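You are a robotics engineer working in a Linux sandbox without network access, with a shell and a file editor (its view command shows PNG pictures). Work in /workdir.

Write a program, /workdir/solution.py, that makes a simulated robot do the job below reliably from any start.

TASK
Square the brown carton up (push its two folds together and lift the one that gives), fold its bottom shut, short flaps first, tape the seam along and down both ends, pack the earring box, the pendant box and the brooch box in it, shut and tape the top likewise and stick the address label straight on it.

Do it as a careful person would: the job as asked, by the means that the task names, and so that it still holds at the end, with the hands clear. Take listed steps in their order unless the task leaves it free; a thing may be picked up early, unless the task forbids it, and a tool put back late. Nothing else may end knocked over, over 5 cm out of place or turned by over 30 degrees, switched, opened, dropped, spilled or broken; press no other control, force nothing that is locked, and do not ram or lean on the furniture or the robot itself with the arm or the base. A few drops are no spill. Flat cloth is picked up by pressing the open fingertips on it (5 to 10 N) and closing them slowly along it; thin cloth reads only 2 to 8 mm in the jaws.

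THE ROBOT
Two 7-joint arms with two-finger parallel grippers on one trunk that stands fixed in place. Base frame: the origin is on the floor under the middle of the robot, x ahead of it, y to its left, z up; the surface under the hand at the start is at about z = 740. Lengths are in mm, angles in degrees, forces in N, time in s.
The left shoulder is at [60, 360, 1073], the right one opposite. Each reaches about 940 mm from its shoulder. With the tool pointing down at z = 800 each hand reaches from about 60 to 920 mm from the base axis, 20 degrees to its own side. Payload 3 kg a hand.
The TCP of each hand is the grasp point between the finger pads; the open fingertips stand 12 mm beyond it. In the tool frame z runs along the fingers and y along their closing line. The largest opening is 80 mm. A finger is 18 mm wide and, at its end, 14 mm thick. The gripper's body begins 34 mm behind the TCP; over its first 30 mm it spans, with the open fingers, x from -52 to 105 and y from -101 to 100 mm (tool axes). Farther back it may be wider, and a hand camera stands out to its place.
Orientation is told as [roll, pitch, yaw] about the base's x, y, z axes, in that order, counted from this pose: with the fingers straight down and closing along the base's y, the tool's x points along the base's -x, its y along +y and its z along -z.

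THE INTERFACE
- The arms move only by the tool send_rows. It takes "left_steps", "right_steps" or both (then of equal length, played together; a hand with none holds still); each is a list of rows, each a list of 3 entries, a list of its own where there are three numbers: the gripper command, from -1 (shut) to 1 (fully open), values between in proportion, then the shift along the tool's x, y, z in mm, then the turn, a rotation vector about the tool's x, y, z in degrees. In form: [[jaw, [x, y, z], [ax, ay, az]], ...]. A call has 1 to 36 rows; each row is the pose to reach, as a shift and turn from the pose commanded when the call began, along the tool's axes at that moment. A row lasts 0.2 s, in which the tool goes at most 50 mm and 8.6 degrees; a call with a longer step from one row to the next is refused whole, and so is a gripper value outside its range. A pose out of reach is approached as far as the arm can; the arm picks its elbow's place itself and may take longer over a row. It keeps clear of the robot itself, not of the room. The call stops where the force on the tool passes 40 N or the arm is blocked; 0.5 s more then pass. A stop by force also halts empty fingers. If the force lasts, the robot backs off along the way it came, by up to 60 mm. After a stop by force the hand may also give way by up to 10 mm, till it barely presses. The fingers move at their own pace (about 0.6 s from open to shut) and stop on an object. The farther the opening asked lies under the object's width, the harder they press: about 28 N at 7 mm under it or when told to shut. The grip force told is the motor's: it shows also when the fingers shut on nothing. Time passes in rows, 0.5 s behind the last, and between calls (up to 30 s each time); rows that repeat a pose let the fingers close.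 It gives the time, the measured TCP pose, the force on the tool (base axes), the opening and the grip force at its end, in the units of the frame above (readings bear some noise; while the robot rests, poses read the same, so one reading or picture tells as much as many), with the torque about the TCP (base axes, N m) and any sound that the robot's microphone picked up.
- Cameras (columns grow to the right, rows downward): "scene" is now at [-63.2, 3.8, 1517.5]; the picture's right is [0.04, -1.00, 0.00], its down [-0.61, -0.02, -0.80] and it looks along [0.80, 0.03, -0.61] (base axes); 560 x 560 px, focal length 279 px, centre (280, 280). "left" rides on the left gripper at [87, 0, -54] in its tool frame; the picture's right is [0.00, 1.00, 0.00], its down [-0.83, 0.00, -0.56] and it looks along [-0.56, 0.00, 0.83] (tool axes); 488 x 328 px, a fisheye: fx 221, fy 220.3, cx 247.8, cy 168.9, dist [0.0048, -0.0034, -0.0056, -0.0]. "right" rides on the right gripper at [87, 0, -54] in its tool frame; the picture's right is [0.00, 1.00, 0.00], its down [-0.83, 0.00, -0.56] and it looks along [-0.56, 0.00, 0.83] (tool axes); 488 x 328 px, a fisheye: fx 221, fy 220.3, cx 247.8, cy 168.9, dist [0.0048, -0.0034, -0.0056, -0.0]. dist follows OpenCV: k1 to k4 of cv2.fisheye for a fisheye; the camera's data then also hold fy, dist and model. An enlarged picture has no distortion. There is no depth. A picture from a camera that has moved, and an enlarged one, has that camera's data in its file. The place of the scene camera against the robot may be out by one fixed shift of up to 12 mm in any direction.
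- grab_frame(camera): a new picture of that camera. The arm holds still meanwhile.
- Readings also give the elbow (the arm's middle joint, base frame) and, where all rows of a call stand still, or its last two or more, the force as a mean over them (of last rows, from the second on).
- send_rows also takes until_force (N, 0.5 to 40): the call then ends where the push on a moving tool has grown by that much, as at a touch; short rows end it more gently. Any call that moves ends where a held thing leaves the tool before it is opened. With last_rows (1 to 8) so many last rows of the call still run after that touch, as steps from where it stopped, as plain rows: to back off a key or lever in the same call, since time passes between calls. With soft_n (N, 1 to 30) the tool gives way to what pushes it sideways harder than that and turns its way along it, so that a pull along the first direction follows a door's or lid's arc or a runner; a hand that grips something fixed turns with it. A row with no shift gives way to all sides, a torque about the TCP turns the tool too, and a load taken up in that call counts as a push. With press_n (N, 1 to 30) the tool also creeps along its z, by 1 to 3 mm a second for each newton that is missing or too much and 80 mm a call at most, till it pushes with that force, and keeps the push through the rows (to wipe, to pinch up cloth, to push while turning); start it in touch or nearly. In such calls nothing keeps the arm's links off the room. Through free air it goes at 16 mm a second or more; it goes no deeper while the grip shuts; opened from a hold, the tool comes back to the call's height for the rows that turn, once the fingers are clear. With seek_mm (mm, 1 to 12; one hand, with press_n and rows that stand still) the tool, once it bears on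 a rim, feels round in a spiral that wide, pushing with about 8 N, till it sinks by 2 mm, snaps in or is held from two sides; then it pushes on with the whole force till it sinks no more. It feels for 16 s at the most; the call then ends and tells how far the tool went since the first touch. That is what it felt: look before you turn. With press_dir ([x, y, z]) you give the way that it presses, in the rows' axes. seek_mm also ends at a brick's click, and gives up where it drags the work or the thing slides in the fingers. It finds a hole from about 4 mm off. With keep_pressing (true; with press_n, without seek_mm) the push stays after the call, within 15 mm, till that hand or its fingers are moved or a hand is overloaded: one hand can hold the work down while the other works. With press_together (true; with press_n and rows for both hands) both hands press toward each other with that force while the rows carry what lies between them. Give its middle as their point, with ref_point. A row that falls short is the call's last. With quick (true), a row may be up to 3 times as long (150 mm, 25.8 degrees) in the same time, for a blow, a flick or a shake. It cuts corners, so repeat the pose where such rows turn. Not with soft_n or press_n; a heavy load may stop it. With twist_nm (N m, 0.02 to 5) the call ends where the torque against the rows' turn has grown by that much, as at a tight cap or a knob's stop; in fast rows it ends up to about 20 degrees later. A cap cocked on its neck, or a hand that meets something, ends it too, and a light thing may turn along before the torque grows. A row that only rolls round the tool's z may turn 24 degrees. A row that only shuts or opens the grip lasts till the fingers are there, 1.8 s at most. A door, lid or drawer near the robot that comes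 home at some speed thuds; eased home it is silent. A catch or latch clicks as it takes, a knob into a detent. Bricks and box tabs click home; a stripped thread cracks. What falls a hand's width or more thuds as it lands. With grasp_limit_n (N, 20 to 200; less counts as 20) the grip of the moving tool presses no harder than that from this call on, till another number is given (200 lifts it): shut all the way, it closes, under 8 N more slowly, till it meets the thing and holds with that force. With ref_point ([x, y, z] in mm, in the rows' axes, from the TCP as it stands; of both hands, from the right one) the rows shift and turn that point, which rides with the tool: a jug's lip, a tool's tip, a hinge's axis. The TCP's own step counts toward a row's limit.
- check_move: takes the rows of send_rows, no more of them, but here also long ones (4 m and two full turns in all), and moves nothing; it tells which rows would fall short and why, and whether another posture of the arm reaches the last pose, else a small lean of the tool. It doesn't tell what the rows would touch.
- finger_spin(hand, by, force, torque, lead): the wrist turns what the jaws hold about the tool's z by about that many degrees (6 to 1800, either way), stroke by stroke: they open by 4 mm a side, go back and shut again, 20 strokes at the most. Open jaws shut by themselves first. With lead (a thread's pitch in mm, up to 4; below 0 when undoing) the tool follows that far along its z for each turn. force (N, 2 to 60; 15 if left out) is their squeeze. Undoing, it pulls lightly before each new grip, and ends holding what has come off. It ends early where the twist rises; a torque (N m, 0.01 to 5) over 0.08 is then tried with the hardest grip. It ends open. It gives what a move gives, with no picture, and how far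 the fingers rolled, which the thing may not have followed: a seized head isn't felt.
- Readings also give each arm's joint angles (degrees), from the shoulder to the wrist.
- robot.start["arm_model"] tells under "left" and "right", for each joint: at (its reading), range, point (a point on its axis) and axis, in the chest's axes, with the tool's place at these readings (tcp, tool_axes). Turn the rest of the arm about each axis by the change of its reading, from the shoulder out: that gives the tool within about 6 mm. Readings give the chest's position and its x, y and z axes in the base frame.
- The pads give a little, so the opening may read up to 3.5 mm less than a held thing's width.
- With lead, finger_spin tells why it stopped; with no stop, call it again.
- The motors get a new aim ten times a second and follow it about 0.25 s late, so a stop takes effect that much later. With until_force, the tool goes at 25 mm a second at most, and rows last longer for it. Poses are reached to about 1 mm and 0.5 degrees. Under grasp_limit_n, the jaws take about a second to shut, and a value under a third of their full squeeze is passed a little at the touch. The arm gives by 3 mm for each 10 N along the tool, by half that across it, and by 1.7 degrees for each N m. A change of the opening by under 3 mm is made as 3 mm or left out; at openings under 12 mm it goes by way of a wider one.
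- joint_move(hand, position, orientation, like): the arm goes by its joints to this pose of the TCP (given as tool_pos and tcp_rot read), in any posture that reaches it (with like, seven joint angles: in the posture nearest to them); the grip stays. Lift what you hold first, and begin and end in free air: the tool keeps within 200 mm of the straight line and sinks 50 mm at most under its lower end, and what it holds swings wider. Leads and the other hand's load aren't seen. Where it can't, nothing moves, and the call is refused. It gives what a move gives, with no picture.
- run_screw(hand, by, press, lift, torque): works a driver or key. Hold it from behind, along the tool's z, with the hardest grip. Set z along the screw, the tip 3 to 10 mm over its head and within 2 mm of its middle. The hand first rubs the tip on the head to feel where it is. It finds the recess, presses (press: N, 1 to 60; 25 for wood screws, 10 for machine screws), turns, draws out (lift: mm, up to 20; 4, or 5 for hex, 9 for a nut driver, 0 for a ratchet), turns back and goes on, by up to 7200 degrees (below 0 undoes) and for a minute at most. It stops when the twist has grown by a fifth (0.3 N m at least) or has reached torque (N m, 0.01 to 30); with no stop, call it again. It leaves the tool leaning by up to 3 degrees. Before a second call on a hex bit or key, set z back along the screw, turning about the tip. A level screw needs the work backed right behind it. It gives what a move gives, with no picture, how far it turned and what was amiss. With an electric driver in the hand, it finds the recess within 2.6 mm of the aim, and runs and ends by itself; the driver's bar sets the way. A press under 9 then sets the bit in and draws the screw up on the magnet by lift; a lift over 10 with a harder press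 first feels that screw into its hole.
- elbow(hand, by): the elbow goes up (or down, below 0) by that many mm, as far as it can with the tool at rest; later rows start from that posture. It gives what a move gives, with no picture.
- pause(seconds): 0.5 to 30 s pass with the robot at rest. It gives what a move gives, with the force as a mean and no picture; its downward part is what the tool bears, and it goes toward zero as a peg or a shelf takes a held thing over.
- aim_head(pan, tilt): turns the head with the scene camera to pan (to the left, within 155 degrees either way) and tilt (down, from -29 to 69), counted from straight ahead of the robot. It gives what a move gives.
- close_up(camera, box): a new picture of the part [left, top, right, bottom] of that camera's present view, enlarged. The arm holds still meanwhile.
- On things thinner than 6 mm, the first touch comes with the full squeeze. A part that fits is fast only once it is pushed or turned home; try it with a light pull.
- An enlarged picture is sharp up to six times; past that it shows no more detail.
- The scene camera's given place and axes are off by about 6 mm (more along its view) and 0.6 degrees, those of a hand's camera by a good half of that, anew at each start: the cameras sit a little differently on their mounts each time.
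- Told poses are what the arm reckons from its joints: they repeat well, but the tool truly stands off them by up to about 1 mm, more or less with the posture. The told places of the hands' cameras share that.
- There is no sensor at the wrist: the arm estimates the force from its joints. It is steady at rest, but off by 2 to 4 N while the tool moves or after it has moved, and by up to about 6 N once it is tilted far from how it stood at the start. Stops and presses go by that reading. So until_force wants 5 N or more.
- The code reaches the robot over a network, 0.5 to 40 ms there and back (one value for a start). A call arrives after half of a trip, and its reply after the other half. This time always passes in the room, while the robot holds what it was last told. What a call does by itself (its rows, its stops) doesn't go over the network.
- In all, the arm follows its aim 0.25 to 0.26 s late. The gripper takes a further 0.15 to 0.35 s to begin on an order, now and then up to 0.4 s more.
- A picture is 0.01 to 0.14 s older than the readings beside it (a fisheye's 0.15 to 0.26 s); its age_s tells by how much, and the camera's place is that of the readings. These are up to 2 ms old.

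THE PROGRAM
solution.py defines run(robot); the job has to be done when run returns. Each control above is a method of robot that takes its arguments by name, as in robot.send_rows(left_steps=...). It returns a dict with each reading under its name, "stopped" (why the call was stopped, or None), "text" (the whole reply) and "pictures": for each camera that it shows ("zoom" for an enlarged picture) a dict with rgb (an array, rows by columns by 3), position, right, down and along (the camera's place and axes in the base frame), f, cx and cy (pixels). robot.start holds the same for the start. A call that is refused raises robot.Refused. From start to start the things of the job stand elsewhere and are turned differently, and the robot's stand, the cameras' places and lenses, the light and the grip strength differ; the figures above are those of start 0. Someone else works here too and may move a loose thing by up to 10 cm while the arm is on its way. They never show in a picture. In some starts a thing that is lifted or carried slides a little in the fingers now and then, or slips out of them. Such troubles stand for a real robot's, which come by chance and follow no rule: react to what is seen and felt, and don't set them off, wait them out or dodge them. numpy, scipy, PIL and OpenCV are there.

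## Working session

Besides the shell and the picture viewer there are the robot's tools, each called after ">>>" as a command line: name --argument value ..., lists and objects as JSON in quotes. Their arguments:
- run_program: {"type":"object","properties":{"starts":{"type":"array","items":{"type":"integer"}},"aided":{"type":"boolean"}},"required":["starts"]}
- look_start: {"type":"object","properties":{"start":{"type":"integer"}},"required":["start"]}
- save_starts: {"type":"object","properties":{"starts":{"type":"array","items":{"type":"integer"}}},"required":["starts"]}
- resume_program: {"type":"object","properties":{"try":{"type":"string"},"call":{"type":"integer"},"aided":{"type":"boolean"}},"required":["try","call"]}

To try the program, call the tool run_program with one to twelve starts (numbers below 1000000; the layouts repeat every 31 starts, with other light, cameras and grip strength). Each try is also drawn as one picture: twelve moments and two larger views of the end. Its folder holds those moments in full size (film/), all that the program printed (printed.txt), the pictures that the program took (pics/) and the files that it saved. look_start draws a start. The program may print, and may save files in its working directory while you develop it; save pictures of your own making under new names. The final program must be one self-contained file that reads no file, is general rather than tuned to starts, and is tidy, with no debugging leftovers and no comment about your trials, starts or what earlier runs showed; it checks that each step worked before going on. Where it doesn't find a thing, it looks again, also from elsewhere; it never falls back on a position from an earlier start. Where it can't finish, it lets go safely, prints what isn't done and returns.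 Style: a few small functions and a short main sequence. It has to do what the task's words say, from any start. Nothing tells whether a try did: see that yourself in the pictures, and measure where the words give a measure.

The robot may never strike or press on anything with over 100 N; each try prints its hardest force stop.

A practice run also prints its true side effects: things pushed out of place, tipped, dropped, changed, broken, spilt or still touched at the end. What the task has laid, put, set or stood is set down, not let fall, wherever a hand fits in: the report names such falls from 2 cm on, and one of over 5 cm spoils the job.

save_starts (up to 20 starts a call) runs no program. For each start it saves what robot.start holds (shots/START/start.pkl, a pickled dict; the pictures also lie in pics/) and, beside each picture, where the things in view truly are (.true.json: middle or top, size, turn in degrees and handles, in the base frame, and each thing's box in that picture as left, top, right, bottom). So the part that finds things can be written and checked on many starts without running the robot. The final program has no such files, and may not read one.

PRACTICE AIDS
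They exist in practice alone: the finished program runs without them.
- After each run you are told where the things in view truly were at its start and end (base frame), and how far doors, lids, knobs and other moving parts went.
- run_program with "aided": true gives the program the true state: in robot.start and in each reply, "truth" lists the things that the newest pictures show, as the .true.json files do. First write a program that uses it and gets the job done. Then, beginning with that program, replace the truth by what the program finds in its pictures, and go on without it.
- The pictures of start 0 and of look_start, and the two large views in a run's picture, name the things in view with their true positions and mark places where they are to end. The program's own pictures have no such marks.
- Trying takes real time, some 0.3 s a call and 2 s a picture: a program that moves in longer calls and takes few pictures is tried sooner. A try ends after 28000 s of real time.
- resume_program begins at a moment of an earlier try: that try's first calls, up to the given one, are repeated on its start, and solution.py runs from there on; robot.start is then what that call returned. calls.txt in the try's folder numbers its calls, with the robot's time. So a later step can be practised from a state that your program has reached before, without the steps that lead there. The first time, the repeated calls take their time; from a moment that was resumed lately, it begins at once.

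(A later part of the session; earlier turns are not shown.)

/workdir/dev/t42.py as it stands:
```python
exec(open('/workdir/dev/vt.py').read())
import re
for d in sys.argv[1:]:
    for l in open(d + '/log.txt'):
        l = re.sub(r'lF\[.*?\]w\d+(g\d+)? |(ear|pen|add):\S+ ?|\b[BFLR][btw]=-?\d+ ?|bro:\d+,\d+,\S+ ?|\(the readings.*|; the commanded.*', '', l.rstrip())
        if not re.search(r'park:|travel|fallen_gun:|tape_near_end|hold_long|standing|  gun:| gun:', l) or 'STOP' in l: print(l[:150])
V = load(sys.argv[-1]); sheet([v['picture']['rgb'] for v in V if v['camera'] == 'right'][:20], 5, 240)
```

>>> resume_program --try "094_start233" --call 340 --aided true

```text
start 233: the program ran to its end; ended at 732 s after 87 calls; force stops 1, the hardest at 40 N; side effects: carton back bottom is still touched; carton front bottom is still touched; tape gun is still touched; picture: runs/108_start233/film.png
truly, at the start (base frame, mm): earring box middle [702.0, 27.0, 755.0], turned -179.0 degrees; brown carton inside top [628.0, -308.0, 818.0], turned -87.0 degrees; pendant box middle [624.0, -46.0, 754.0], turned 7.0 degrees; brooch box middle [757.0, -133.0, 756.0], turned -164.0 degrees; address label middle [858.0, -4.0, 815.0], turned -89.0 degrees; brown carton front bottom flap middle [583.0, -311.0, 742.0], turned to 0.0 degrees (shut 90.0, open 0.0); brown carton left bottom flap middle [585.0, -276.0, 748.0], turned to 0.0 degrees (shut 90.0, open 0.0); brown carton back bottom flap middle [592.0, -461.0, 751.0], turned to 0.0 degrees (shut 90.0, open 0.0); brown carton left wall middle [670.0, -271.0, 748.0], turned to 2.0 degrees (shut 90.0, open 0.0); brown carton back wall middle [681.0, -455.0, 751.0], turned to 178.0 degrees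 (shut 90.0, open 0.0); brown carton left top flap middle [755.0, -266.0, 748.0], turned to 0.0 degrees (shut 90.0, open 0.0); brown carton front top flap middle [761.0, -301.0, 742.0], turned to 0.0 degrees (shut 90.0, open 0.0); brown carton back top flap middle [770.0, -450.0, 751.0], turned to 0.0 degrees (shut 90.0, open 0.0)
truly, at the end (base frame, mm): brown carton middle [595.0, -82.0, 869.0], turned 157.0 degrees; earring box middle [586.0, 161.0, 755.0], turned -180.0 degrees; brown carton inside top [563.0, -153.0, 912.0], turned 157.0 degrees; pendant box middle [667.0, 160.0, 754.0], turned -90.0 degrees; brooch box middle [756.0, 161.0, 756.0], turned 180.0 degrees; address label middle [858.0, -4.0, 815.0], turned -89.0 degrees; brown carton right bottom flap middle [492.0, -124.0, 911.0], turned to 90.0 degrees (shut 90.0, open 0.0); red tape gun middle [662.0, -195.0, 1068.0], turned -29.0 degrees; brown carton right wall middle [459.0, -108.0, 863.0], turned to 87.4 degrees (shut 90.0, open 0.0); brown carton back bottom flap middle [542.0, -186.0, 917.0], turned to 90.3 degrees (shut 90.0, open 0.0); brown carton front bottom flap middle [578.0, -117.0, 919.0], turned to 90.3 degrees (shut 90.0, open 0.0); brown carton back wall middle [529.0, -221.0, 866.0], turned to 92.6 degrees (shut 90.0, open 0.0); brown carton left bottom flap middle [628.0, -179.0, 917.0], turned to 90.0 degrees (shut 90.0, open 0.0); brown carton right top flap middle [463.0, -108.0, 778.0], turned to -0.0 degrees (shut 90.0, open 0.0); brown carton back top flap middle [533.0, -220.0, 778.0], turned to 1.7 degrees (shut 90.0, open 0.0); brown carton front top flap middle [599.0, -82.0, 780.0], turned to 0.3 degrees (shut 90.0, open 0.0)
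truly, parts that move: brown carton front bottom flap turns from 90 (shut) to 0 (open) degrees: 0 at the start, 0 to 90.3 on the way, 90.3 at the end; brown carton left bottom flap turns from 90 (shut) to 0 (open) degrees: 0 at the start, 0 to 90.3 on the way, 90 at the end; brown carton back bottom flap turns from 90 (shut) to 0 (open) degrees: 0 at the start, 0 to 90.3 on the way, 90.3 at the end; brown carton left wall turns from 90 (shut) to 0 (open) degrees: 2 at the start, 2 to 88.6 on the way, 87.4 at the end; brown carton back wall turns from 90 (shut) to 0 (open) degrees: 178 at the start, 91.4 to 178 on the way, 92.6 at the end; brown carton left top flap turns from 90 (shut) to 0 (open) degrees: 0 at the start, 0 to 1.4 on the way, 1.4 at the end; brown carton front top flap turns from 90 (shut) to 0 (open) degrees: 0 at the start, 0 to 1 on the way, 0.3 at the end; brown carton back top flap turns from 90 (shut) to 0 (open) degrees: 0 at the start, 0 to 1.7 on the way, 1.7 at the end
DROP 17 [ 784.5 -702.1  768.5] ([730.0, -302.0, 767.0], 36.0, 176, [727.0, 808.0])
the roller is caught at the far edge
```

```bash
cd /workdir && python3 dev/t42.py runs/108_* | tail -n +7 | head -50
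```

```text
   taped False
   see #16 r red tape gun [ 689 -312   37]  err [-41.1  -9.5   0.6]
#17 draw_gun_out:3 rF[1 1 1]w0 bro:636,-90,866/178/90 red:730,-302,767/36/176
#18 draw_gun_out:4 rF[-1 0 2]w0 bro:635,-90,866/178/90 red:730,-302,767/36/176   STOP stopped in row 17 (right hand): the force on the tool changed by
#19 draw_gun_out:5 rF[0 5 11]w0 bro:635,-90,866/178/90 red:717,-406,767/56/176
#20 draw_gun_out:7 rF[0 1 2]w0 bro:635,-90,866/178/90 red:715,-406,767/56/176
   see #26 r red tape gun [ 681 -430   58]  err [-34.3 -23.5   1.7]
#27 draw_gun_out:3 rF[0 1 2]w0 bro:635,-90,866/178/90 red:715,-406,767/56/176
#28 draw_gun_out:4 rF[0 2 2]w0 bro:635,-90,866/178/90 red:715,-406,767/56/176   STOP stopped in row 17 (right hand): the force on the tool changed by 
#29 draw_gun_out:5 rF[-1 5 12]w0 bro:635,-90,866/178/90 red:713,-437,767/59/176
#30 draw_gun_out:7 rF[0 0 2]w0 bro:635,-90,866/178/90 red:712,-438,767/59/176
   see #36 r red tape gun [ 680 -464   59]  err [-32.4 -26.2   0.3]
   see #38 red tape gun NONE  None
#39 topple_gun:3 rF[0 2 0]w0 bro:635,-90,866/178/90 red:712,-438,767/59/176
#40 topple_gun:4 rF[0 2 1]w0 bro:635,-90,866/178/90 red:712,-438,767/59/176
   see #46 r red tape gun [ 680 -465   59]  err [-31.6 -26.7   0.2]
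   see #48 red tape gun NONE  None
#49 turn_gun_over:8 rF[0 2 2]w50 bro:635,-90,866/178/90 red:712,-438,767/59/176
#50 take:2 rF[0 1 1]w50 bro:635,-90,866/178/90 red:712,-438,767/59/176
#51 take:3 rF[1 1 0]w50 bro:635,-90,866/178/90 red:712,-438,767/59/176
#52 grip:5 rF[0 2 1]w22 bro:635,-90,866/178/90 red:713,-438,768/60/177
#53 take:6 rF[0 1 -2]w22g34 bro:635,-90,866/178/90 red:714,-440,770/59/179
#54 turn_gun_over:10 rF[-1 1 -4]w22g34 bro:635,-90,866/178/90 red:764,-357,871/59/130
#56 turn_gun_over:12 rF[3 3 -2]w22g34 bro:600,-81,866/157/90 red:832,-493,907/-16/80
#58 turn_gun_over:13 rF[1 1 8]w22g34 bro:600,-81,866/157/90 red:722,-464,771/-15/3
#59 grip:5 rF[2 1 2]w50 bro:600,-81,866/157/90 red:720,-463,769/-14/0
#60 turn_gun_over:15 rF[1 1 0]w50 bro:600,-81,866/157/90 red:720,-463,769/-14/0
   see #66 r red tape gun [ 682 -471  -14]  err [-38.4  -8.1  -0.3]
   see #68 r red tape gun [ 718 -464  -14]  err [-2.2 -1.3 -0.3]
   see #71 r red tape gun [ 721 -465  -11]  err [ 1.1 -2.4  3.1]
   see #74 r red tape gun [ 720 -464  -15]  err [-0.1 -1.2 -0.7]
#75 take:2 rF[1 1 1]w43 bro:600,-81,866/157/90 red:720,-463,769/-14/0
#76 take:3 rF[-1 2 4]w43 bro:600,-81,866/157/90 red:728,-464,770/-14/1
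#77 grip:5 rF[0 2 3]w22 bro:600,-81,866/157/90 red:728,-465,770/-14/1
#78 take:6 rF[0 1 -4]w22g34 bro:600,-81,866/157/90 red:728,-464,784/-14/2
#82 bring_gun:8 rF[1 4 0]w22g34 bro:600,-82,867/157/90 red:698,-324,920/-87/80
#83 bring_gun:9 rF[2 6 1]w22g34 bro:600,-82,867/157/90 red:742,-227,1005/-157/89
#84 tape_seam:3 rF[6 4 1]w22g34 bro:599,-82,867/157/90 red:725,-222,1006/-70/89
#85 tape_seam:4 rF[8 3 0]w22g34  bro:598,-82,868/157/90 red:718,-219,1049/-43/89  HEARD rip, rip
#86 tape_seam:6 rF[10 1 2]w30g34 bro:595,-82,869/157/91 red:662,-195,1068/-29/85  HEARD rip, rip
```

```bash
cd /workdir && ls && cat mp.sh final.sh && cat dev/e52.py && wc -l dev/p*.py && cat dev/queue.txt
```

```text
all.png
brief.py
cl.sh
dev
dev_ctx10
dev_ctx11
dev_ctx12
dev_ctx13
dev_ctx14
dev_ctx15
dev_ctx16
dev_ctx5
dev_ctx6
dev_ctx9
final.sh
jumps.py
last.sh
log.txt
m.png
m1.png
mk.sh
mont.py
mp.sh
pics
prof.py
runs
shots
sol_v1.py
sol_v2.py
sol_v3.py
solution.py
start0
summ.py
t5_1.txt
t5_2.txt
t5_3.txt
t5_a.txt
t5_b.txt
tp.py
tr.py
z.sh
#!/bin/bash
cd /workdir/dev; cat p0_core.py p1_see.py p2_do.py p3_box.py p4_job.py aid.py "$@" > /workdir/solution.py; python3 -c "exec(open('/workdir/solution.py').read())"
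#!/bin/bash
cd /workdir/dev; cat p0_core.py p1_see.py p2_do.py p3_box.py p4_job.py > /workdir/solution.py; python3 -c "exec(open('/workdir/solution.py').read())"

ERR = [[5.42, -5.94, -3.89, -0.17, 0.3, -0.15], [-0.2, 3.57, 3.87, -0.11, 0.09, 0.16], [-1.23, 0.86, 2.02, 0.06, -0.25, 0.31]]
def gun_truth(r):
    t = truth(r.last).get('red tape gun'); return t and (t['centre'], t['yaw'], t.get('tilt'), t.get('foot_top_z'))
def setup(robot):
    _R[0] = r = Counted(robot)
    r.start = {**robot.start, 'pictures': robot.grab_frame(camera='scene')['pictures']}
    job = Job(r); arms, eyes = job.arms, job.eyes
    for e, v in zip(eyes.errors.values(), ERR): e[:] = v
    eyes.table = Table(537, 310)
    job.carton = place(637.7, -172.8, -5.85, RIM_BOTTOM_UP); job.angles = [44, 89, 44, 89]
    return job, arms, eyes, r
def drop(job, share):
    arms, got = job.arms, []
    arms.aim[RIGHT] = arms.aim[RIGHT]._replace(jaw=0); arms.holding[RIGHT] = True
    job.gun_home = shifted(arms.aim[RIGHT], -UP * 15)._replace(jaw=44)
    mv = arms.move; arms.move = lambda ways, *a, **k: got.extend([ways[RIGHT]] if isinstance(ways[RIGHT], Pose) else ways[RIGHT])
    bring_gun(arms, job.carton); arms.move = mv
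    path = arms.sample({RIGHT: got}, 35, 6)[RIGHT]; n = min(share, len(path))
    path = path[:n] + [p._replace(jaw=30) for p in (path[n:] + [path[-1]] * 3)[:3]]
    arms.attempt({RIGHT: path}, 35.1, 6.1); arms.holding[RIGHT] = False
    job.let_go(); job.look(); print('DROP', n, job.gun_home.p, gun_truth(arms.robot))
def run(robot):
    job, arms, eyes, r = setup(robot)
    try: Q = open('/workdir/dev/queue.txt').read().split(); open('/workdir/dev/queue.txt', 'w').write(' '.join(Q[1:])); n = int(Q[0])
    except Exception as e: print(e); n = np.random.default_rng().integers(14, 30)
    drop(job, n)
    try: job.tape(); print('taped')
    except Failed as e: print(e)
    finally: dump()
after(Eyes, 'fallen_gun')(lambda r, *a: told('red tape gun', r if _bad(r) else np.r_[r.O[:2], bearing(r.X)]))
  235 dev/p0_core.py
  487 dev/p1_see.py
  394 dev/p2_do.py
  237 dev/p3_box.py
  252 dev/p4_job.py
 1605 total
22 20 24
```

```bash
cd /workdir && cat dev/p4_job.py
```

```text
# --------------------------------------------------------------------- job

def near(carton, goal, mm, degrees):
    return np.linalg.norm(carton.O - goal.O) < mm and abs(wrap(bearing(carton.X) - bearing(goal.X), 180)) < degrees


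class Job:
    """The steps. Each begins and ends with the hands parked and the carton just seen."""

    def __init__(self, robot):
        self.arms = Arms(robot)
        self.eyes = Eyes(self.arms)
        self.carton = place(700, -200, -90)     # the middle of the first search
        self.angles = [2]                       # of its walls while it lies, then of its upper flaps
        self.places = None
        self.boxes = dict.fromkeys(BOXES, vec(0, 0, 0))     # those still on the table
        self.gun_home = None        # where the tape gun is to be put back
        self.gun_drawn = 0          # by how much it was drawn into reach

    def do(self, step):
        """Tries a step until its checks hold."""
        for tries in range(6):
            try:
                if tries:
                    self.let_go()
                    self.look()
                return step()
            except (Stopped, self.arms.robot.Refused) as trouble:
                reason = trouble
        raise Failed(reason)

    def let_go(self):
        """Backs both hands off, puts what they carry back where it was and parks them."""
        arms = self.arms
        for hand in (RIGHT, LEFT):      # the left one is what holds the carton still
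            if hand not in arms.source or arms.now[hand + '_gripper_force'] < 3 or arms.width(hand) < 10:
                arms.grip(hand, arms.width(hand) + 12)
            arms.attempt({hand: shifted(arms.aim[hand], -arms.aim[hand].R[:, 2] * 50)}, 8)
        for hand, pose in list(arms.source.items()):
            put_down(arms, hand, pose, 1000)
        arms.park()

    def look(self, carton=None, angles=None):
        """Parks the hands and finds the carton, which is expected as given or as last seen."""
        self.arms.park()
        carton = carton or self.carton
        find = self.eyes.lying if carton.O[2] == TABLE else self.eyes.standing
        self.carton, self.angles = find(carton, self.angles if angles is None else angles)

    def look_round(self):
        self.look()
        check(self.eyes.calibrate(self.carton), 'the cameras do not agree')
        self.eyes.find_table()
        check(self.eyes.label(), 'the label is not to be seen')
        self.places = Places(self.eyes.table, self.eyes.gun())
        self.look()

    def arrange_boxes(self, zone):
        """Moves boxes until none is in the zone and each can be picked up for packing."""
        for _ in range(12):
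            for name, at in self.eyes.boxes(self.boxes).items():
                off = at - self.boxes[name]
                if np.hypot(*off[:2]) > 4 or abs(wrap(off[2], 90)) > 5:     # less is noise: keep the plan
                    self.boxes[name] = at
            layout = Layout(self.arms, self.eyes.table, self.eyes.feeder, carton_shape(self.carton, self.angles),
                            self.places.packing, zone, next(iter(self.boxes)))
            moves = layout.plan(self.boxes)
            if not moves:
                return layout
            act, name, grip, to = moves[0]
            act(self.arms, self.eyes, name, self.boxes[name], grip, to)
            self.boxes[name] = to
            self.look()
        raise Stopped('the boxes do not come out of the way')

    def make_room(self, *more):
        flat = self.carton if self.carton.O[2] == TABLE else self.places.flat
        self.arrange_boxes(np.vstack([self.places.work_zone(flat), *more]))

    def bring_near(self):
        """One hand fetches the flat carton, two set it straight."""
        goal = self.places.flat
        for spots, mm, degrees in (({RIGHT: 75}, 25, 90), ({LEFT: -75, RIGHT: 190}, 8, 3)):
            if not near(self.carton, goal, mm, degrees):
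                self.make_room()
                drag_flat(self.arms, self.carton, goal, spots)
                self.look(goal)
            check(near(self.carton, goal, mm + 5, degrees + 1), 'the flat carton does not follow the fingers')

    def open_up(self):
        self.make_room()
        if self.angles[0] < 15:
            raise_fold(self.arms, self.carton)
            self.look()
        check(self.angles[0] > 15, 'the fold does not rise')

    def square_up(self):
        if self.angles[0] < 58:
            break_creases(self.arms, self.carton, self.angles[0])
            self.look()
        check(self.angles[0] > 58, 'the walls spring back')

    def stand(self):
        x, y, _ = self.carton.O
        self.make_room(region(x - 35, x + 35, y, y + 245))      # under the left hand, wherever the carton has slid
        stand_up(self.arms, self.carton, self.angles[0], self.places.across.O[:2])
        self.look(self.places.across, [0] * 4)

    def shut_short_flaps(self):
        for level in (84.5, 78):        # one that stands up a little may wedge the long flaps
            fold_short_flaps(self.arms, self.carton)
            self.look(None, [self.angles[0], 88, self.angles[2], 88])
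            if min(self.angles[1::2]) > level:
                return
        raise Stopped('the short flaps spring back')

    def turn_to(self, goal):
        swivel(self.arms, self.carton, self.angles, goal)
        self.look(goal, [np.mean(self.angles[::2]), np.mean(self.angles[1::2])] * 2)
        check(near(self.carton, goal, 20, 6), 'the carton does not turn')

    def turn_seam_ahead(self):
        self.turn_to(self.places.ahead(self.carton.O[2]))

    def shut_long_flaps(self):
        fold_long_flaps(self.arms, self.carton, max(0, -min(self.angles[::2])))
        self.look(None, [42, 90, 42, 90])
        check(min(self.angles[::2]) > 33, 'the long flaps spring back')

    def right_gun(self):
        """Gets the gun clear of the carton and onto its plate."""
        carton, remedies = carton_shape(self.carton, self.angles), [topple_gun, turn_gun_over]
        for _ in range(6):
            gun = self.eyes.fallen_gun()
            too_near = gun.O[1] + max(130 - 127 * gun.X[1], 190 + 100 * gun.X[1]) - self.carton.O[1]
            if too_near > 0:
                draw_gun_out(self.arms, gun, carton, too_near + 25)
            elif self.eyes.gun_below():
                return
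            elif remedies:
                remedies.pop(0)(self.arms, gun, carton)
        raise Stopped('the tape gun does not lie on its plate')

    def take_gun(self):
        if self.gun_home:       # it may have slipped out of the fingers
            self.right_gun()
        gun = self.eyes.gun()
        if not within_reach(RIGHT, on_gun(gun)):
            slide_gun(self.arms, gun, 45)
            self.gun_drawn += 45
            gun = self.eyes.gun()
        self.gun_home = self.gun_home or on_gun(gun)
        take(self.arms, RIGHT, on_gun(gun), 0, 22, -gun.X * 10)     # one finger braces the gun at its roll

    def lay_gun_down(self):
        self.arms.move({RIGHT: self.gun_home._replace(p=vec(620, self.gun_home.p[1], 1000), jaw=0)}, 25)
        put_down(self.arms, RIGHT, self.gun_home, 0)
        self.gun_home = None
        self.arms.park()

    def tape(self):
        if not self.eyes.taped(self.carton):
            self.take_gun()
            self.carton, self.angles = self.eyes.standing(self.carton, self.angles)
            hold_long_flaps(self.arms, self.carton)
            bring_gun(self.arms, self.carton)
            tape_seam(self.arms, self.carton)
            tape_near_end(self.arms, self.carton)
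            self.lay_gun_down()
            check(self.eyes.taped(self.carton), 'the tape does not run along the seam and down the end')
        self.look(None, [])

    def put_gun_back(self):
        if self.gun_home:       # it has slipped out of the fingers on its way there
            self.take_gun()
            self.lay_gun_down()
        if self.gun_drawn:
            slide_gun(self.arms, self.eyes.gun(), -self.gun_drawn)
            self.arms.park()

    def turn_upright(self):
        self.make_room()
        flip(self.arms, self.carton)
        self.look(self.carton._replace(O=vec(*self.carton.O[:2], RIM_UPRIGHT)), [0] * 4)

    def open_wide(self):
        spread_long_flaps(self.arms, self.carton)
        self.look(None, [-46, 0, -46, 0])
        check(max(self.angles[::2]) < -35, 'the long flaps spring back')

    def turn_for_packing(self):
        self.make_room()
        self.turn_to(self.places.packing)

    def pack(self, name):
        if not near(self.carton, self.places.packing, 20, 6):
            self.turn_for_packing()
        grip = next(self.arrange_boxes(self.places.packing_zone()).packing_grips(name, self.boxes), None)
        if not grip:
            self.turn_seam_ahead()
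            raise Stopped(f'the {name} cannot be got at')
        take_box(self.arms, self.eyes, name, self.boxes[name], grip)
        self.arms.shift(LEFT, UP * 190, 25)
        self.carton, self.angles = self.eyes.standing(self.carton, self.angles)
        lower_in(self.arms, self.carton, name, grip)
        del self.boxes[name]
        self.look()

    def put_label_on(self):
        if not self.eyes.label_on(self.carton):
            label = self.eyes.label()
            if label:
                take_label(self.arms, label)
            else:       # it has stayed on a finger
                self.arms.grip(LEFT, 0)
            lay_label(self.arms, self.carton)
            self.look()
            check(self.eyes.label_on(self.carton), 'the label is not on the carton')

    def press_label(self):
        label = self.eyes.label_on(self.carton)
        check(label, 'the label is not on the carton')
        dab_label(self.arms, label)
        self.look()
        label = self.eyes.label_on(self.carton)
        if not (label and near(label, self.carton, 60, 5)):
            raise Failed('the label does not lie straight on the carton')


def run(robot):
    job = Job(robot)
    shut = [job.shut_short_flaps, job.turn_seam_ahead, job.shut_long_flaps]
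    stages = {'square the carton up': [job.look_round, job.bring_near, job.open_up, job.square_up, job.stand],
              'fold the bottom shut': shut,
              'tape the bottom': [job.tape],
              'pack the boxes': [job.turn_upright, job.open_wide, *(partial(job.pack, name) for name in BOXES)],
              'fold the top shut': shut,
              'tape the top': [job.tape],
              'stick the label on': [job.put_label_on, job.press_label],
              'put the tape gun back': [job.put_gun_back]}
    for n, steps in enumerate(stages.values()):
        try:
            for step in steps:
                job.do(step)
        except (Failed, robot.Refused) as trouble:
            print(f'Stopped because {trouble}. Not done:', ', '.join(list(stages)[n:]))
            with suppress(Failed, robot.Refused):
                job.let_go()
            return
    print('The carton is packed, taped and labelled.')
```

```bash
cd /workdir && cat dev/p2_do.py
```

```text
# ---------------------------------------------------------------- squaring

def drag_flat(arms, flat, goal, spots):
    """Slides the flat carton, towards the robot first, under the fingertips of each hand at its spot along it."""
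    def pressing(at, hand, up=0):
        height, lean = (16.5, 10) if hand == LEFT else (19.5, 0)
        return Pose(at.O + at.X * spots[hand] + UP * (height + up), axes(leaning(at.X, lean), at.X), 60)
    arms.travel({hand: pressing(flat, hand, 20) for hand in spots}, 900)
    arms.move({hand: pressing(flat, hand) for hand in spots}, 4)
    nearer = flat._replace(O=vec(goal.O[0], *flat.O[1:]))
    arms.move({hand: [pressing(nearer, hand), pressing(goal, hand)] for hand in spots}, 10, 2)
    arms.move({hand: pressing(goal, hand, 20) for hand in spots}, 5)


def raise_fold(arms, flat):
    """Pushes the two folds together and lifts the right one, which gives."""
    O, X, Y = flat

    def hands(angle, push):
        lean = np.clip(angle - 20, 0, 42)
        R = axes(leaning(X, lean), X)
        left = O + X * (push - HALF_LENGTH) + UP * (1.5 + lean * .155) - R @ vec(9, 0, 12)
        right = (O + X * (HALF_LENGTH + 9 - push + 2 * HALF_WIDTH * cos(angle) + CARD * sin(angle))
                 + UP * (14 + 2 * HALF_WIDTH * max(0, sin(angle) - .035)))
        return Pose(left, R, 80), Pose(right, axes(-UP, X), 80)
    left, right = hands(0, -8)
    arms.travel({LEFT: shifted(left, UP * 30), RIGHT: shifted(right, UP * 30)}, 900)
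    arms.move({LEFT: left, RIGHT: right}, 10)
    arms.move(both([hands(0, 13)] * 3), 4)
    arms.move(both(hands(a, np.interp(a, [8, 20, 40, 80], [13, 7, 3, 2])) for a in range(4, 77, 4)), 6)
    arms.move({RIGHT: [hands(a, -1)[1] for a in range(68, 19, -8)]}, 10)
    arms.move({RIGHT: shifted(arms.aim[RIGHT], X * 15 + UP * 10), LEFT: shifted(arms.aim[LEFT], UP * 15 - X * 8)}, 10)


def behind_wall(flat, angle, push=2):
    """The left fingertips low against the left wall, which stands at that angle, so that the carton cannot slide."""
    O, X, Y = flat
    lean = np.clip(angle - 22, 20, 58)
    R = axes(leaning(X, lean), X)
    height = 2 + max(18 * sin(lean), 61 * sin(lean) - 46 * cos(lean) + 5)
    wall = ((height - CARD) * cos(angle) - CARD) / sin(angle) - HALF_LENGTH
    return Pose(O + X * (wall + push) + UP * height - R @ vec(9, 0, 12), R, 80)


def astride_fold(flat, angle, press):
    """A right fingertip on either side of the upper fold; they part as it opens, or it would wedge itself in."""
    O, X, Y = flat
    lean, seat, jaw = min(50, 90 - angle / 2), max(angle, 45), np.interp(angle, [35, 86], [16, 36])
    fold = O + X * HALF_LENGTH + UP * CARD + (X * cos(angle) + UP * sin(angle)) * (2 * HALF_WIDTH - press)
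    lower = fold + UP * (CARD - jaw * sin(lean)) + X * (CARD + (CARD - jaw * sin(lean)) * cos(seat)) / sin(seat)
    fingers = leaning(-X, lean)
    return Pose(lower + (UP * sin(lean) - X * cos(lean)) * jaw / 2 - fingers * 12, axes(fingers, -Y), jaw)


def break_creases(arms, flat, rest):
    """Bends the walls past square, so that they spring back less."""
    X, stop, straddle = flat.X, partial(behind_wall, flat), partial(astride_fold, flat)
    grip = straddle(rest, 0)
    arms.travel({RIGHT: shifted(grip, X * 25 + UP * 50), LEFT: shifted(stop(rest), UP * 20 - X * 8)}, 0)
    arms.move({RIGHT: [shifted(grip, X * 20), grip], LEFT: stop(rest, 0)}, 10)
    arms.move(both((stop(a, 4), straddle(a, np.interp(a, [30, 80], [1, 3]))) for a in range(30, 81, 10)), 8, 4)
    arms.move({LEFT: stop(86), RIGHT: straddle(86, 4)}, 4)
    press = 4
    for _ in range(3):      # the table's friction takes over from the left hand
        press += np.clip((24 - arms.force(RIGHT)[2]) / 3, -3, 4)
        arms.move({RIGHT: straddle(86, press)}, 3)
    arms.shift(LEFT, (UP - X) * 30, 10)
    arms.shift(LEFT, UP * 130 - X * 150, 35)
    for a in (95, 105, 115, 125, 135):
        arms.move({RIGHT: straddle(a, np.interp(a, [95, 135], [press, 2]))}, 8, 4)
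    arms.move({RIGHT: [straddle(a, -2) for a in range(125, 74, -10)]}, 10, 4)
    arms.shift(RIGHT, (X + UP * .7) * 45, 10)


def both(pairs):
    """Pairs of left and right poses as ways for the two hands."""
    return dict(zip((LEFT, RIGHT), zip(*pairs)))


def palms(left, right, across, slant=0):
    """Level hands whose fingertips touch two points from either side; across runs from left to right."""
    towards_robot = np.cross(across, UP)
    turns = [axes(way * cos(slant) - towards_robot * sin(slant), towards_robot) for way in (across, -across)]
    return [Pose(point - R @ vec(9 * (slant > 0), 0, 12), R, 16) for point, R in zip((left, right), turns)]


def roll_over(arms, across, middle, lift, goal):
    """Lifts what the hands squeeze, turns its near side up and sets its middle down at goal."""
    held = arms.aim[LEFT], arms.aim[RIGHT]

    def carried(angle, at, gap=0):
        Q = turn(across, -angle)
        return [Pose(at + Q @ (p - middle - R[:, 2] * gap), Q @ R, jaw) for p, R, jaw in held]
    top, over = middle + UP * lift, vec(goal[0], goal[1], middle[2] + lift)
    arms.move(both([carried(0, top)] + [carried(90 * k, top + (over - top) * k) for k in np.arange(1, 19) / 18]), 12)
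    arms.move(both([carried(90, goal + UP * 8)]), 12)
    arms.move(both([carried(90, goal), carried(90, goal, 12)]), 3)
    arms.move(both([carried(90, goal, 40)]), 12)


def stand_up(arms, flat, rest, goal):
    """Squeezes the lying sleeve square and stands it on its top flaps."""
    O, X, Y = flat

    def squeeze(angle, push):
        wall, out = X * cos(angle) + UP * sin(angle), X * sin(angle) - UP * cos(angle)
        left = O + UP * CARD - X * (HALF_LENGTH - push) + wall * 97 - out * CARD - UP * 21.5
        right = O + UP * CARD + X * (HALF_LENGTH - push) + wall * 143 + out * CARD - UP * 21.5
        return palms(left + UP * 43, right, X)
    left, right = squeeze(rest, -35)
    arms.travel({LEFT: left, RIGHT: right}, 930)
    arms.move(both([squeeze(rest, -5)]), 15)
    arms.move(both([squeeze(rest, 1)] + [squeeze(a, 2) for a in np.linspace(rest, 90, 5)[1:]] + [squeeze(90, 8)]), 4)
    roll_over(arms, X, O + UP * (CARD + HALF_WIDTH), 85, vec(*goal, RIM_BOTTOM_UP - HALF_HEIGHT + 1))


def flip(arms, carton):
    """Turns the carton from bottom up to upright, in two quarter turns by its long walls."""
    O, X, Y = carton
    end, wall = HALF_LENGTH + CARD, HALF_WIDTH + CARD
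    middle = vec(O[0], O[1], RIM_BOTTOM_UP - HALF_HEIGHT)
    on_end = vec(O[0] + 35, O[1], TABLE + end)
    upright = vec(O[0], O[1], RIM_UPRIGHT - HALF_HEIGHT)
    for start, grip, lift, goal in ((middle, middle, 65, on_end), (on_end, on_end - X * 30 + UP * 10, 40, upright)):
        def squeeze(push):
            return palms(grip + Y * (wall - push), grip - Y * (wall - push), -Y, 20)
        arms.travel(dict(zip((LEFT, RIGHT), squeeze(-35))), 900)
        arms.move(both([squeeze(-5)]), 15)
        arms.move(both([squeeze(7)]), 3)
        roll_over(arms, -Y, start, lift, goal + UP * .5)


# ------------------------------------------------------------------- flaps

def folding(crease, inwards, camera, angle, radius, lean, jaw, finger=1):
    """The pose in which the leading (1) or trailing (-1) fingertip holds a flap at an angle from upright."""
    fingers = leaning(inwards, lean)
    closing = inwards * cos(lean) + UP * sin(lean)
    outer = UP * sin(angle) - inwards * cos(angle)
    tip = crease + radius * (inwards * sin(angle) + UP * cos(angle)) + outer * (CARD + 6.75 * abs(closing @ outer))
    return Pose(tip - closing * finger * (jaw / 2 + 6.75) - fingers * 12, axes(fingers, camera), jaw)


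def fold_short_flaps(arms, carton, furthest=174):
    """Both at once, far past level, from where they spring back to level. The seam lies across the table."""
    O, X, Y = carton

    def hands(angle):
        return [folding(O + end * HALF_LENGTH - UP * 3.9, -end, -Y, angle, 38, min(45, (190 - angle) * .7), 64)
                for end in (-X, X)]
    left, right = hands(-25)
    arms.travel({LEFT: shifted(left, UP * 40 - X * 45), RIGHT: shifted(right, UP * 40 + X * 45)}, O[2] + 110)
    arms.move(both([(left, right)]), 20)
    arms.move(both(hands(a) for a in [*range(0, 161, 10), furthest, furthest]), 5, 4)
    arms.move(both(hands(a) for a in range(150, 69, -20)), 6, 4)
    arms.move({LEFT: shifted(arms.aim[LEFT], UP * 80 - X * 50), RIGHT: shifted(arms.aim[RIGHT], UP * 80 + X * 50)})


def spread_long_flaps(arms, carton):
    """Bends both long flaps outwards, to let a hand in. The seam points ahead."""
    O, X, Y = carton

    def hands(angle):
        return [folding(O + side * (HALF_WIDTH + CARD), side, -X, angle, 56, -35, 56, -1) for side in (Y, -Y)]
    left, right = hands(-8)
    arms.travel({LEFT: shifted(left, UP * 45), RIGHT: shifted(right, UP * 45)}, O[2] + 130)
    arms.move(both([(left, right)]), 12)
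    arms.move(both(hands(a) for a in range(0, 101, 10)), 6)
    arms.move({hand: shifted(arms.aim[hand], UP * 110) for hand in SIDE}, 12)


def fold_long_flaps(arms, carton, spread):
    """Both at once, to level; they spring back half way. The seam points ahead."""
    O, X, Y = carton

    def hands(angle):
        return [folding(O + side * HALF_WIDTH + X * 15, -side, -X, angle, 45, 48, 70) for side in (Y, -Y)]
    left, right = hands(-spread - 22)
    arms.travel({LEFT: shifted(left, (UP + Y) * 45), RIGHT: shifted(right, (UP - Y) * 45)}, O[2] + 110)
    arms.move(both([(left, right)]), 15)
    arms.move(both(hands(a) for a in [*np.arange(-spread, 91, 10), 98]), 6)
    arms.move(both(hands(a) for a in (75, 55, 35)), 10)
    arms.move({LEFT: shifted(arms.aim[LEFT], (UP + Y) * 45), RIGHT: shifted(arms.aim[RIGHT], (UP - Y) * 45)})


def swivel(arms, carton, flaps, goal):
    """Pinches the flap that is to face left and slides the carton to goal."""
    sides = [-carton.Y, carton.X, carton.Y, -carton.X]
    across = int(abs(goal.X[1]) > .7)
    n = max((across, across + 2), key=lambda n: sides[n] @ heading(135))
    along = -leaning(sides[n], .65 * flaps[n])
    crease = carton.O + sides[n] * ((HALF_WIDTH, HALF_LENGTH)[across] + CARD / 2) - UP * 3.9 * across
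    pinch = Pose(crease + along * 66, axes(-along, np.cross(sides[n], UP)), 72)
    arms.travel({LEFT: shifted(pinch, along * 45)}, carton.O[2] + 120)
    arms.move({LEFT: pinch}, 12)
    check(1 < arms.grip(LEFT, 0) < 6, 'the flap is not between the fingers')
    angle, way = wrap(bearing(-goal.X if across else goal.Y) - bearing(sides[n])), []
    for k in np.arange(1, 25) / 24:
        Q, middle = turn(UP, angle * k), carton.O + (goal.O - carton.O) * k
        way.append(Pose(middle + Q @ (pinch.p - carton.O) + UP * min(1, 12 * (1 - k)), Q @ pinch.R, 0))
    arms.move({LEFT: way}, 10)
    arms.grip(LEFT, pinch.jaw)
    arms.shift(LEFT, Q @ along * 45)


# ---------------------------------------------------- taking, putting down

def take(arms, hand, pose, jaw, width, beside=0):
    """Goes down beside a pose, then to it, and shuts the fingers to jaw on a thing of that width."""
    arms.move({hand: shifted(pose, beside + UP * 35)}, 20)
    arms.move({hand: [shifted(pose, beside), pose]}, 5, until_force=10)
    check(abs(arms.grip(hand, jaw) - width) < 4 and arms.holding[hand], 'the fingers hold nothing of the right width')
    arms.source[hand] = pose
    arms.shift(hand, UP * 15, 8)


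def put_down(arms, hand, pose, height):
    shut = pose._replace(jaw=arms.aim[hand].jaw)
    arms.move({hand: arms.route(hand, shifted(shut, UP * 25), height)}, 25)
    arms.attempt({hand: shifted(shut, UP * .5)}, 5, until_force=10)
    arms.grip(hand, pose.jaw)
    arms.shift(hand, UP * 70)


# ------------------------------------------------------------------ taping

def on_gun(gun, back=0):
    return Pose(gun.O - gun.X * back, axes(leaning(gun.X, GUN_TILT), -gun.X), 44)


def slide_gun(arms, gun, by):
    """Draws the lying gun nearer, or pushes it back, by the end of its handle."""
    take(arms, RIGHT, on_gun(gun, 100), 0, 22)
    put_down(arms, RIGHT, on_gun(gun, 100 + by), 0)


def freest(point, ways, carton):
    """Of shut right hands at a point, given by their lean and their camera's way, the one clearest of the carton."""
    poses = [Pose(point, axes(leaning(heading(0), lean), camera), 0) for lean, camera in ways]
    return max(poses, key=lambda pose: (within_reach(RIGHT, shifted(pose, UP * 85)), gap(hand_shape(pose), carton)))


def draw_gun_out(arms, gun, carton, by):
    """Presses on the handle of the fallen gun and slides it to the right, then nearer."""
    pose = freest(gun.O - gun.X * 55 + UP * 15, product((0, 10, -10, 20, -20), (heading(-10), -EY)), carton)
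    arms.travel({RIGHT: shifted(pose, UP * 85)}, 1030)
    check(arms.attempt({RIGHT: pose}, 5, until_force=8), 'the fingers miss the handle')
    arms.move({RIGHT: [shifted(arms.aim[RIGHT], vec(x, -by, 0)) for x in (0, min(0, 730 - pose.p[0]))]}, 14,
              press_n=12, press_dir=(-pose.R[2]).tolist())
    arms.shift(RIGHT, UP * 100)


def topple_gun(arms, gun, carton):
    """Sweeps across the roll, above a gun that lies flat; one that stands on its rim falls onto its plate."""
    beside = gun.O + gun.X * 60 + gun.Y * 65 + UP * 63
    arms.travel({RIGHT: freest(beside, product((0, 15), (gun.Y, gun.X, -gun.X)), carton)}, 1030)
    arms.shift(RIGHT, -gun.Y * 105, 7)


def turn_gun_over(arms, gun, carton):
    """Lets the gun hang by the end of its handle and lays it on its other face, to the right of the carton."""
    def swung(roller, way, rise, lean, side, reach):
        return Pose(roller + UP * (260 * sin(rise)) - way * (reach * cos(rise)),
                    axes(leaning(way, lean), way * side), 0)
    pinch = freest(gun.O - gun.X * 110, product([0], (gun.X, -gun.X)), carton)._replace(jaw=50)
    side, ahead = np.sign(pinch.R[:, 0] @ gun.X), heading(-15)
    goal = vec(*carton[:, 3, :2].mean(axis=0) + (215, -350), GUN_AXIS)
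    arms.travel({RIGHT: shifted(pinch, UP * 60)}, 1030)
    take(arms, RIGHT, pinch, 0, 22)
    arms.move({RIGHT: [swung(gun.O + gun.X * 190, gun.X, rise, 0, side, 300) for rise in range(10, 61, 10)]}, 15)
    hanging = [shifted(swung(goal, ahead, 80, lean, -side, reach), UP * 35) for lean, reach in ((0, 900), (45, 290))]
    arms.move({RIGHT: [shifted(arms.aim[RIGHT], UP * 65), *hanging]}, 15, 4)
    arms.move({RIGHT: [swung(goal, ahead, rise, 10 + rise / 2, -side, 290) for rise in range(70, -1, -10)]}, 12)
    arms.grip(RIGHT, pinch.jaw)
    arms.shift(RIGHT, UP * 70)


def holding_gun(roller, handle, side):
    """The right hand's pose for the place of the gun's roller, the way of its handle and the side of its roll."""
    fingers = np.cross(handle, side) * cos(GUN_TILT - 1) - handle * sin(GUN_TILT - 1)
    return Pose(roller + handle * 169 + side * 36, axes(fingers, handle), 0)


def gun_at(carton, x, z, tilt, y=0):
    """With the roller x along the seam and z over the shut flaps."""
    O, X, Y = carton
    handle = UP * cos(tilt) - X * sin(tilt)
    return holding_gun(O + X * x + Y * y + UP * (z + 2), handle, np.cross(Y, handle))


def bring_gun(arms, carton):
    """Takes the gun behind the carton, low and with its weight over the roller: if it fell, it would fall flat."""
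    O, X, Y = carton

    def low(x, y, yaw, rise, lean=20):
        Q = np.c_[X, Y, UP] @ turn(UP, yaw) @ turn(EY, rise) @ turn(UP, lean)
        return holding_gun(vec(*O[:2], TABLE + 50) + X * x + Y * y, -Q[:, 0], Q[:, 1])
    way = (160, -385, -45, 22), (120, -370, -60, 55), (150, -260, -80, 68), (145, -130, -90, 80, 5)
    arms.move({RIGHT: [low(*at) for at in way]})
    arms.move({RIGHT: gun_at(carton, 134, -41, -1)}, 30)


def hold_long_flaps(arms, carton):
    """The left fingers get astride both long flaps and press them down."""
    O, X, Y = carton

    def astride(angle, press=0):
        return Pose(O - X * 80 + UP * (12 + CARD + 60 * cos(angle) - press), axes(-UP, -X),
                    min(80, 2 * (HALF_WIDTH - 60 * sin(angle) + CARD * cos(angle))))
    arms.travel({LEFT: astride(30, -25)}, O[2] + 110)
    arms.move({LEFT: [astride(a) for a in range(30, 91, 4)] + [astride(90, 10)]}, 5)
    check(arms.force(LEFT)[2] < 26, 'the long flaps do not go down')


def tape_seam(arms, carton):
    """Up the far end and along the seam. The left hand gives way once the tape holds the flaps down."""
    gun = partial(gun_at, carton)
    arms.move({RIGHT: gun(113, -40, -1)}, 4)
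    arms.move({RIGHT: gun(104, 2, -1)}, 4)
    check(re.search(r'\brip\b', arms.now['text']), 'no tape is heard to come off the roll')
    arms.move({RIGHT: [gun(107, 22, -1), gun(102, 22, 1), gun(98, 14, 3), gun(90, 11, 3), gun(40, 11, 3)]}, 4, 3)
    check(arms.width(RIGHT) < 25, 'the roller is caught at the far edge')
    arms.shift(LEFT, UP * 30, 6)
    arms.shift(LEFT, carton.Y * 170 + UP * 20, 35)
    arms.move({RIGHT: [gun(10, 10, 12), gun(-100, 10, 12), gun(-105, 9, 35)]}, 6, 5)


def tape_near_end(arms, carton):
    """Round the edge and down, then the blade cuts the tape. The left hand holds the carton meanwhile."""
    O, X, Y = carton
    gun, R = partial(gun_at, carton), axes(leaning(-Y, 30), Y)
    hold = Pose(O + X * 30 + Y * 45 + UP * 2 - R @ vec(-9, 0, 12), R, 80)
    arms.move({LEFT: [shifted(hold, UP * 50), shifted(hold, UP * 8)]}, 20)
    arms.move({LEFT: shifted(hold, -UP * 6)}, 4)
    edge = (-112, 10, 45), (-120, 9, 55), (-127, 3, 62), (-129, -5, 66), (-127, -11, 72)
    arms.move({RIGHT: [gun(*at) for at in edge]}, 4, 3)
    arms.move({RIGHT: gun(-121, -11, 74)}, 4, 3)
    arms.move({RIGHT: gun(-118, -35, 74)}, 4, 3)
    arms.move({RIGHT: [gun(-118, -35, 60), gun(-112, -35, 38)]}, 4, 3)
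    arms.move({RIGHT: gun(-150, -37, 38)}, 4)
    arms.move({RIGHT: gun(-150, 0, 15, -150), LEFT: shifted(hold, UP * 50)}, 15)


# --------------------------------------------------------------- labelling

def pinching(tip, along, slope, jaw):
    """Fingers one above the other that point along a level way and slope down to tip."""
    fingers = leaning(along, 90 - slope)
    return Pose(tip - fingers * 12, axes(fingers, np.cross(UP, along)), jaw)


def take_label(arms, label):
    """Pinches the end that overhangs the feeder and peels the label off."""
    tip = label.O - label.X * 42

    def at(back, up, jaw):
        return pinching(tip - label.X * back + UP * up, label.X, 42, jaw)
    arms.travel({LEFT: at(40, 50, 34)}, 960)
    arms.move({LEFT: [at(30, 8, 34), at(0, 2, 34)]}, 8)
    arms.attempt({LEFT: [at(0, 2 + k, 34 - 4.25 * k) for k in range(1, 9)]})     # it may come off with a jerk
    arms.grip(LEFT, 0)
    arms.move({LEFT: [at(2, 30, 0), at(12, 55, 0), at(35, 100, 0)]}, 5)


def lay_label(arms, carton):
    """Lays the label on the left flap, free end first. The right hand presses that end on while the left lets go."""
    O, X, Y = carton
    end, fingers = O + UP * 2 + X * 52 + Y * 33, leaning(unit(Y * 2 - X), 28)
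    press = Pose(end - X * 19 - UP * 4 - fingers * 12, axes(fingers, X), 0)

    def at(rise, slope, above=0, jaw=0):
        return pinching(end + (UP * sin(rise) - X * cos(rise)) * 98 + UP * above, X, slope, jaw)
    arms.travel({LEFT: at(46, 35, 25), RIGHT: shifted(press, UP * 45 + X * 30 - Y * 100)}, 1000)
    arms.move({LEFT: [at(46, 35), at(30, 38), at(18, 42), at(9, 45)]}, 5, 3)
    arms.move({RIGHT: shifted(press, UP * 45 + X * 8)}, 20)
    arms.attempt({RIGHT: press}, 4)     # once the label sticks, the only way out is on
    arms.holding[LEFT] = False
    arms.move({LEFT: at(9, 45, 5, 14)}, 1)
    arms.shift(LEFT, -X * 39, 3)
    arms.shift(LEFT, UP * 50 + Y * 30)
    arms.shift(RIGHT, UP * 30, 10)


def dab_label(arms, label):
    """Presses the label on all over with the right fingertips."""
    def at(x, up, jaw):
        return Pose(label.O + label.X * x + UP * (12 + up), axes(-UP, -label.X), jaw)
    arms.travel({RIGHT: at(46, 15, 0)}, 950)
    for jaw, way in ((0, 1), (22, -1), (44, 1)):
        arms.grip(RIGHT, jaw)
        arms.move({RIGHT: [at(x * way, up, jaw) for x in np.linspace(46, -46, 6) for up in (6, -5, -5, -5, 6)]}, 8)
    arms.shift(RIGHT, UP * 50)
```

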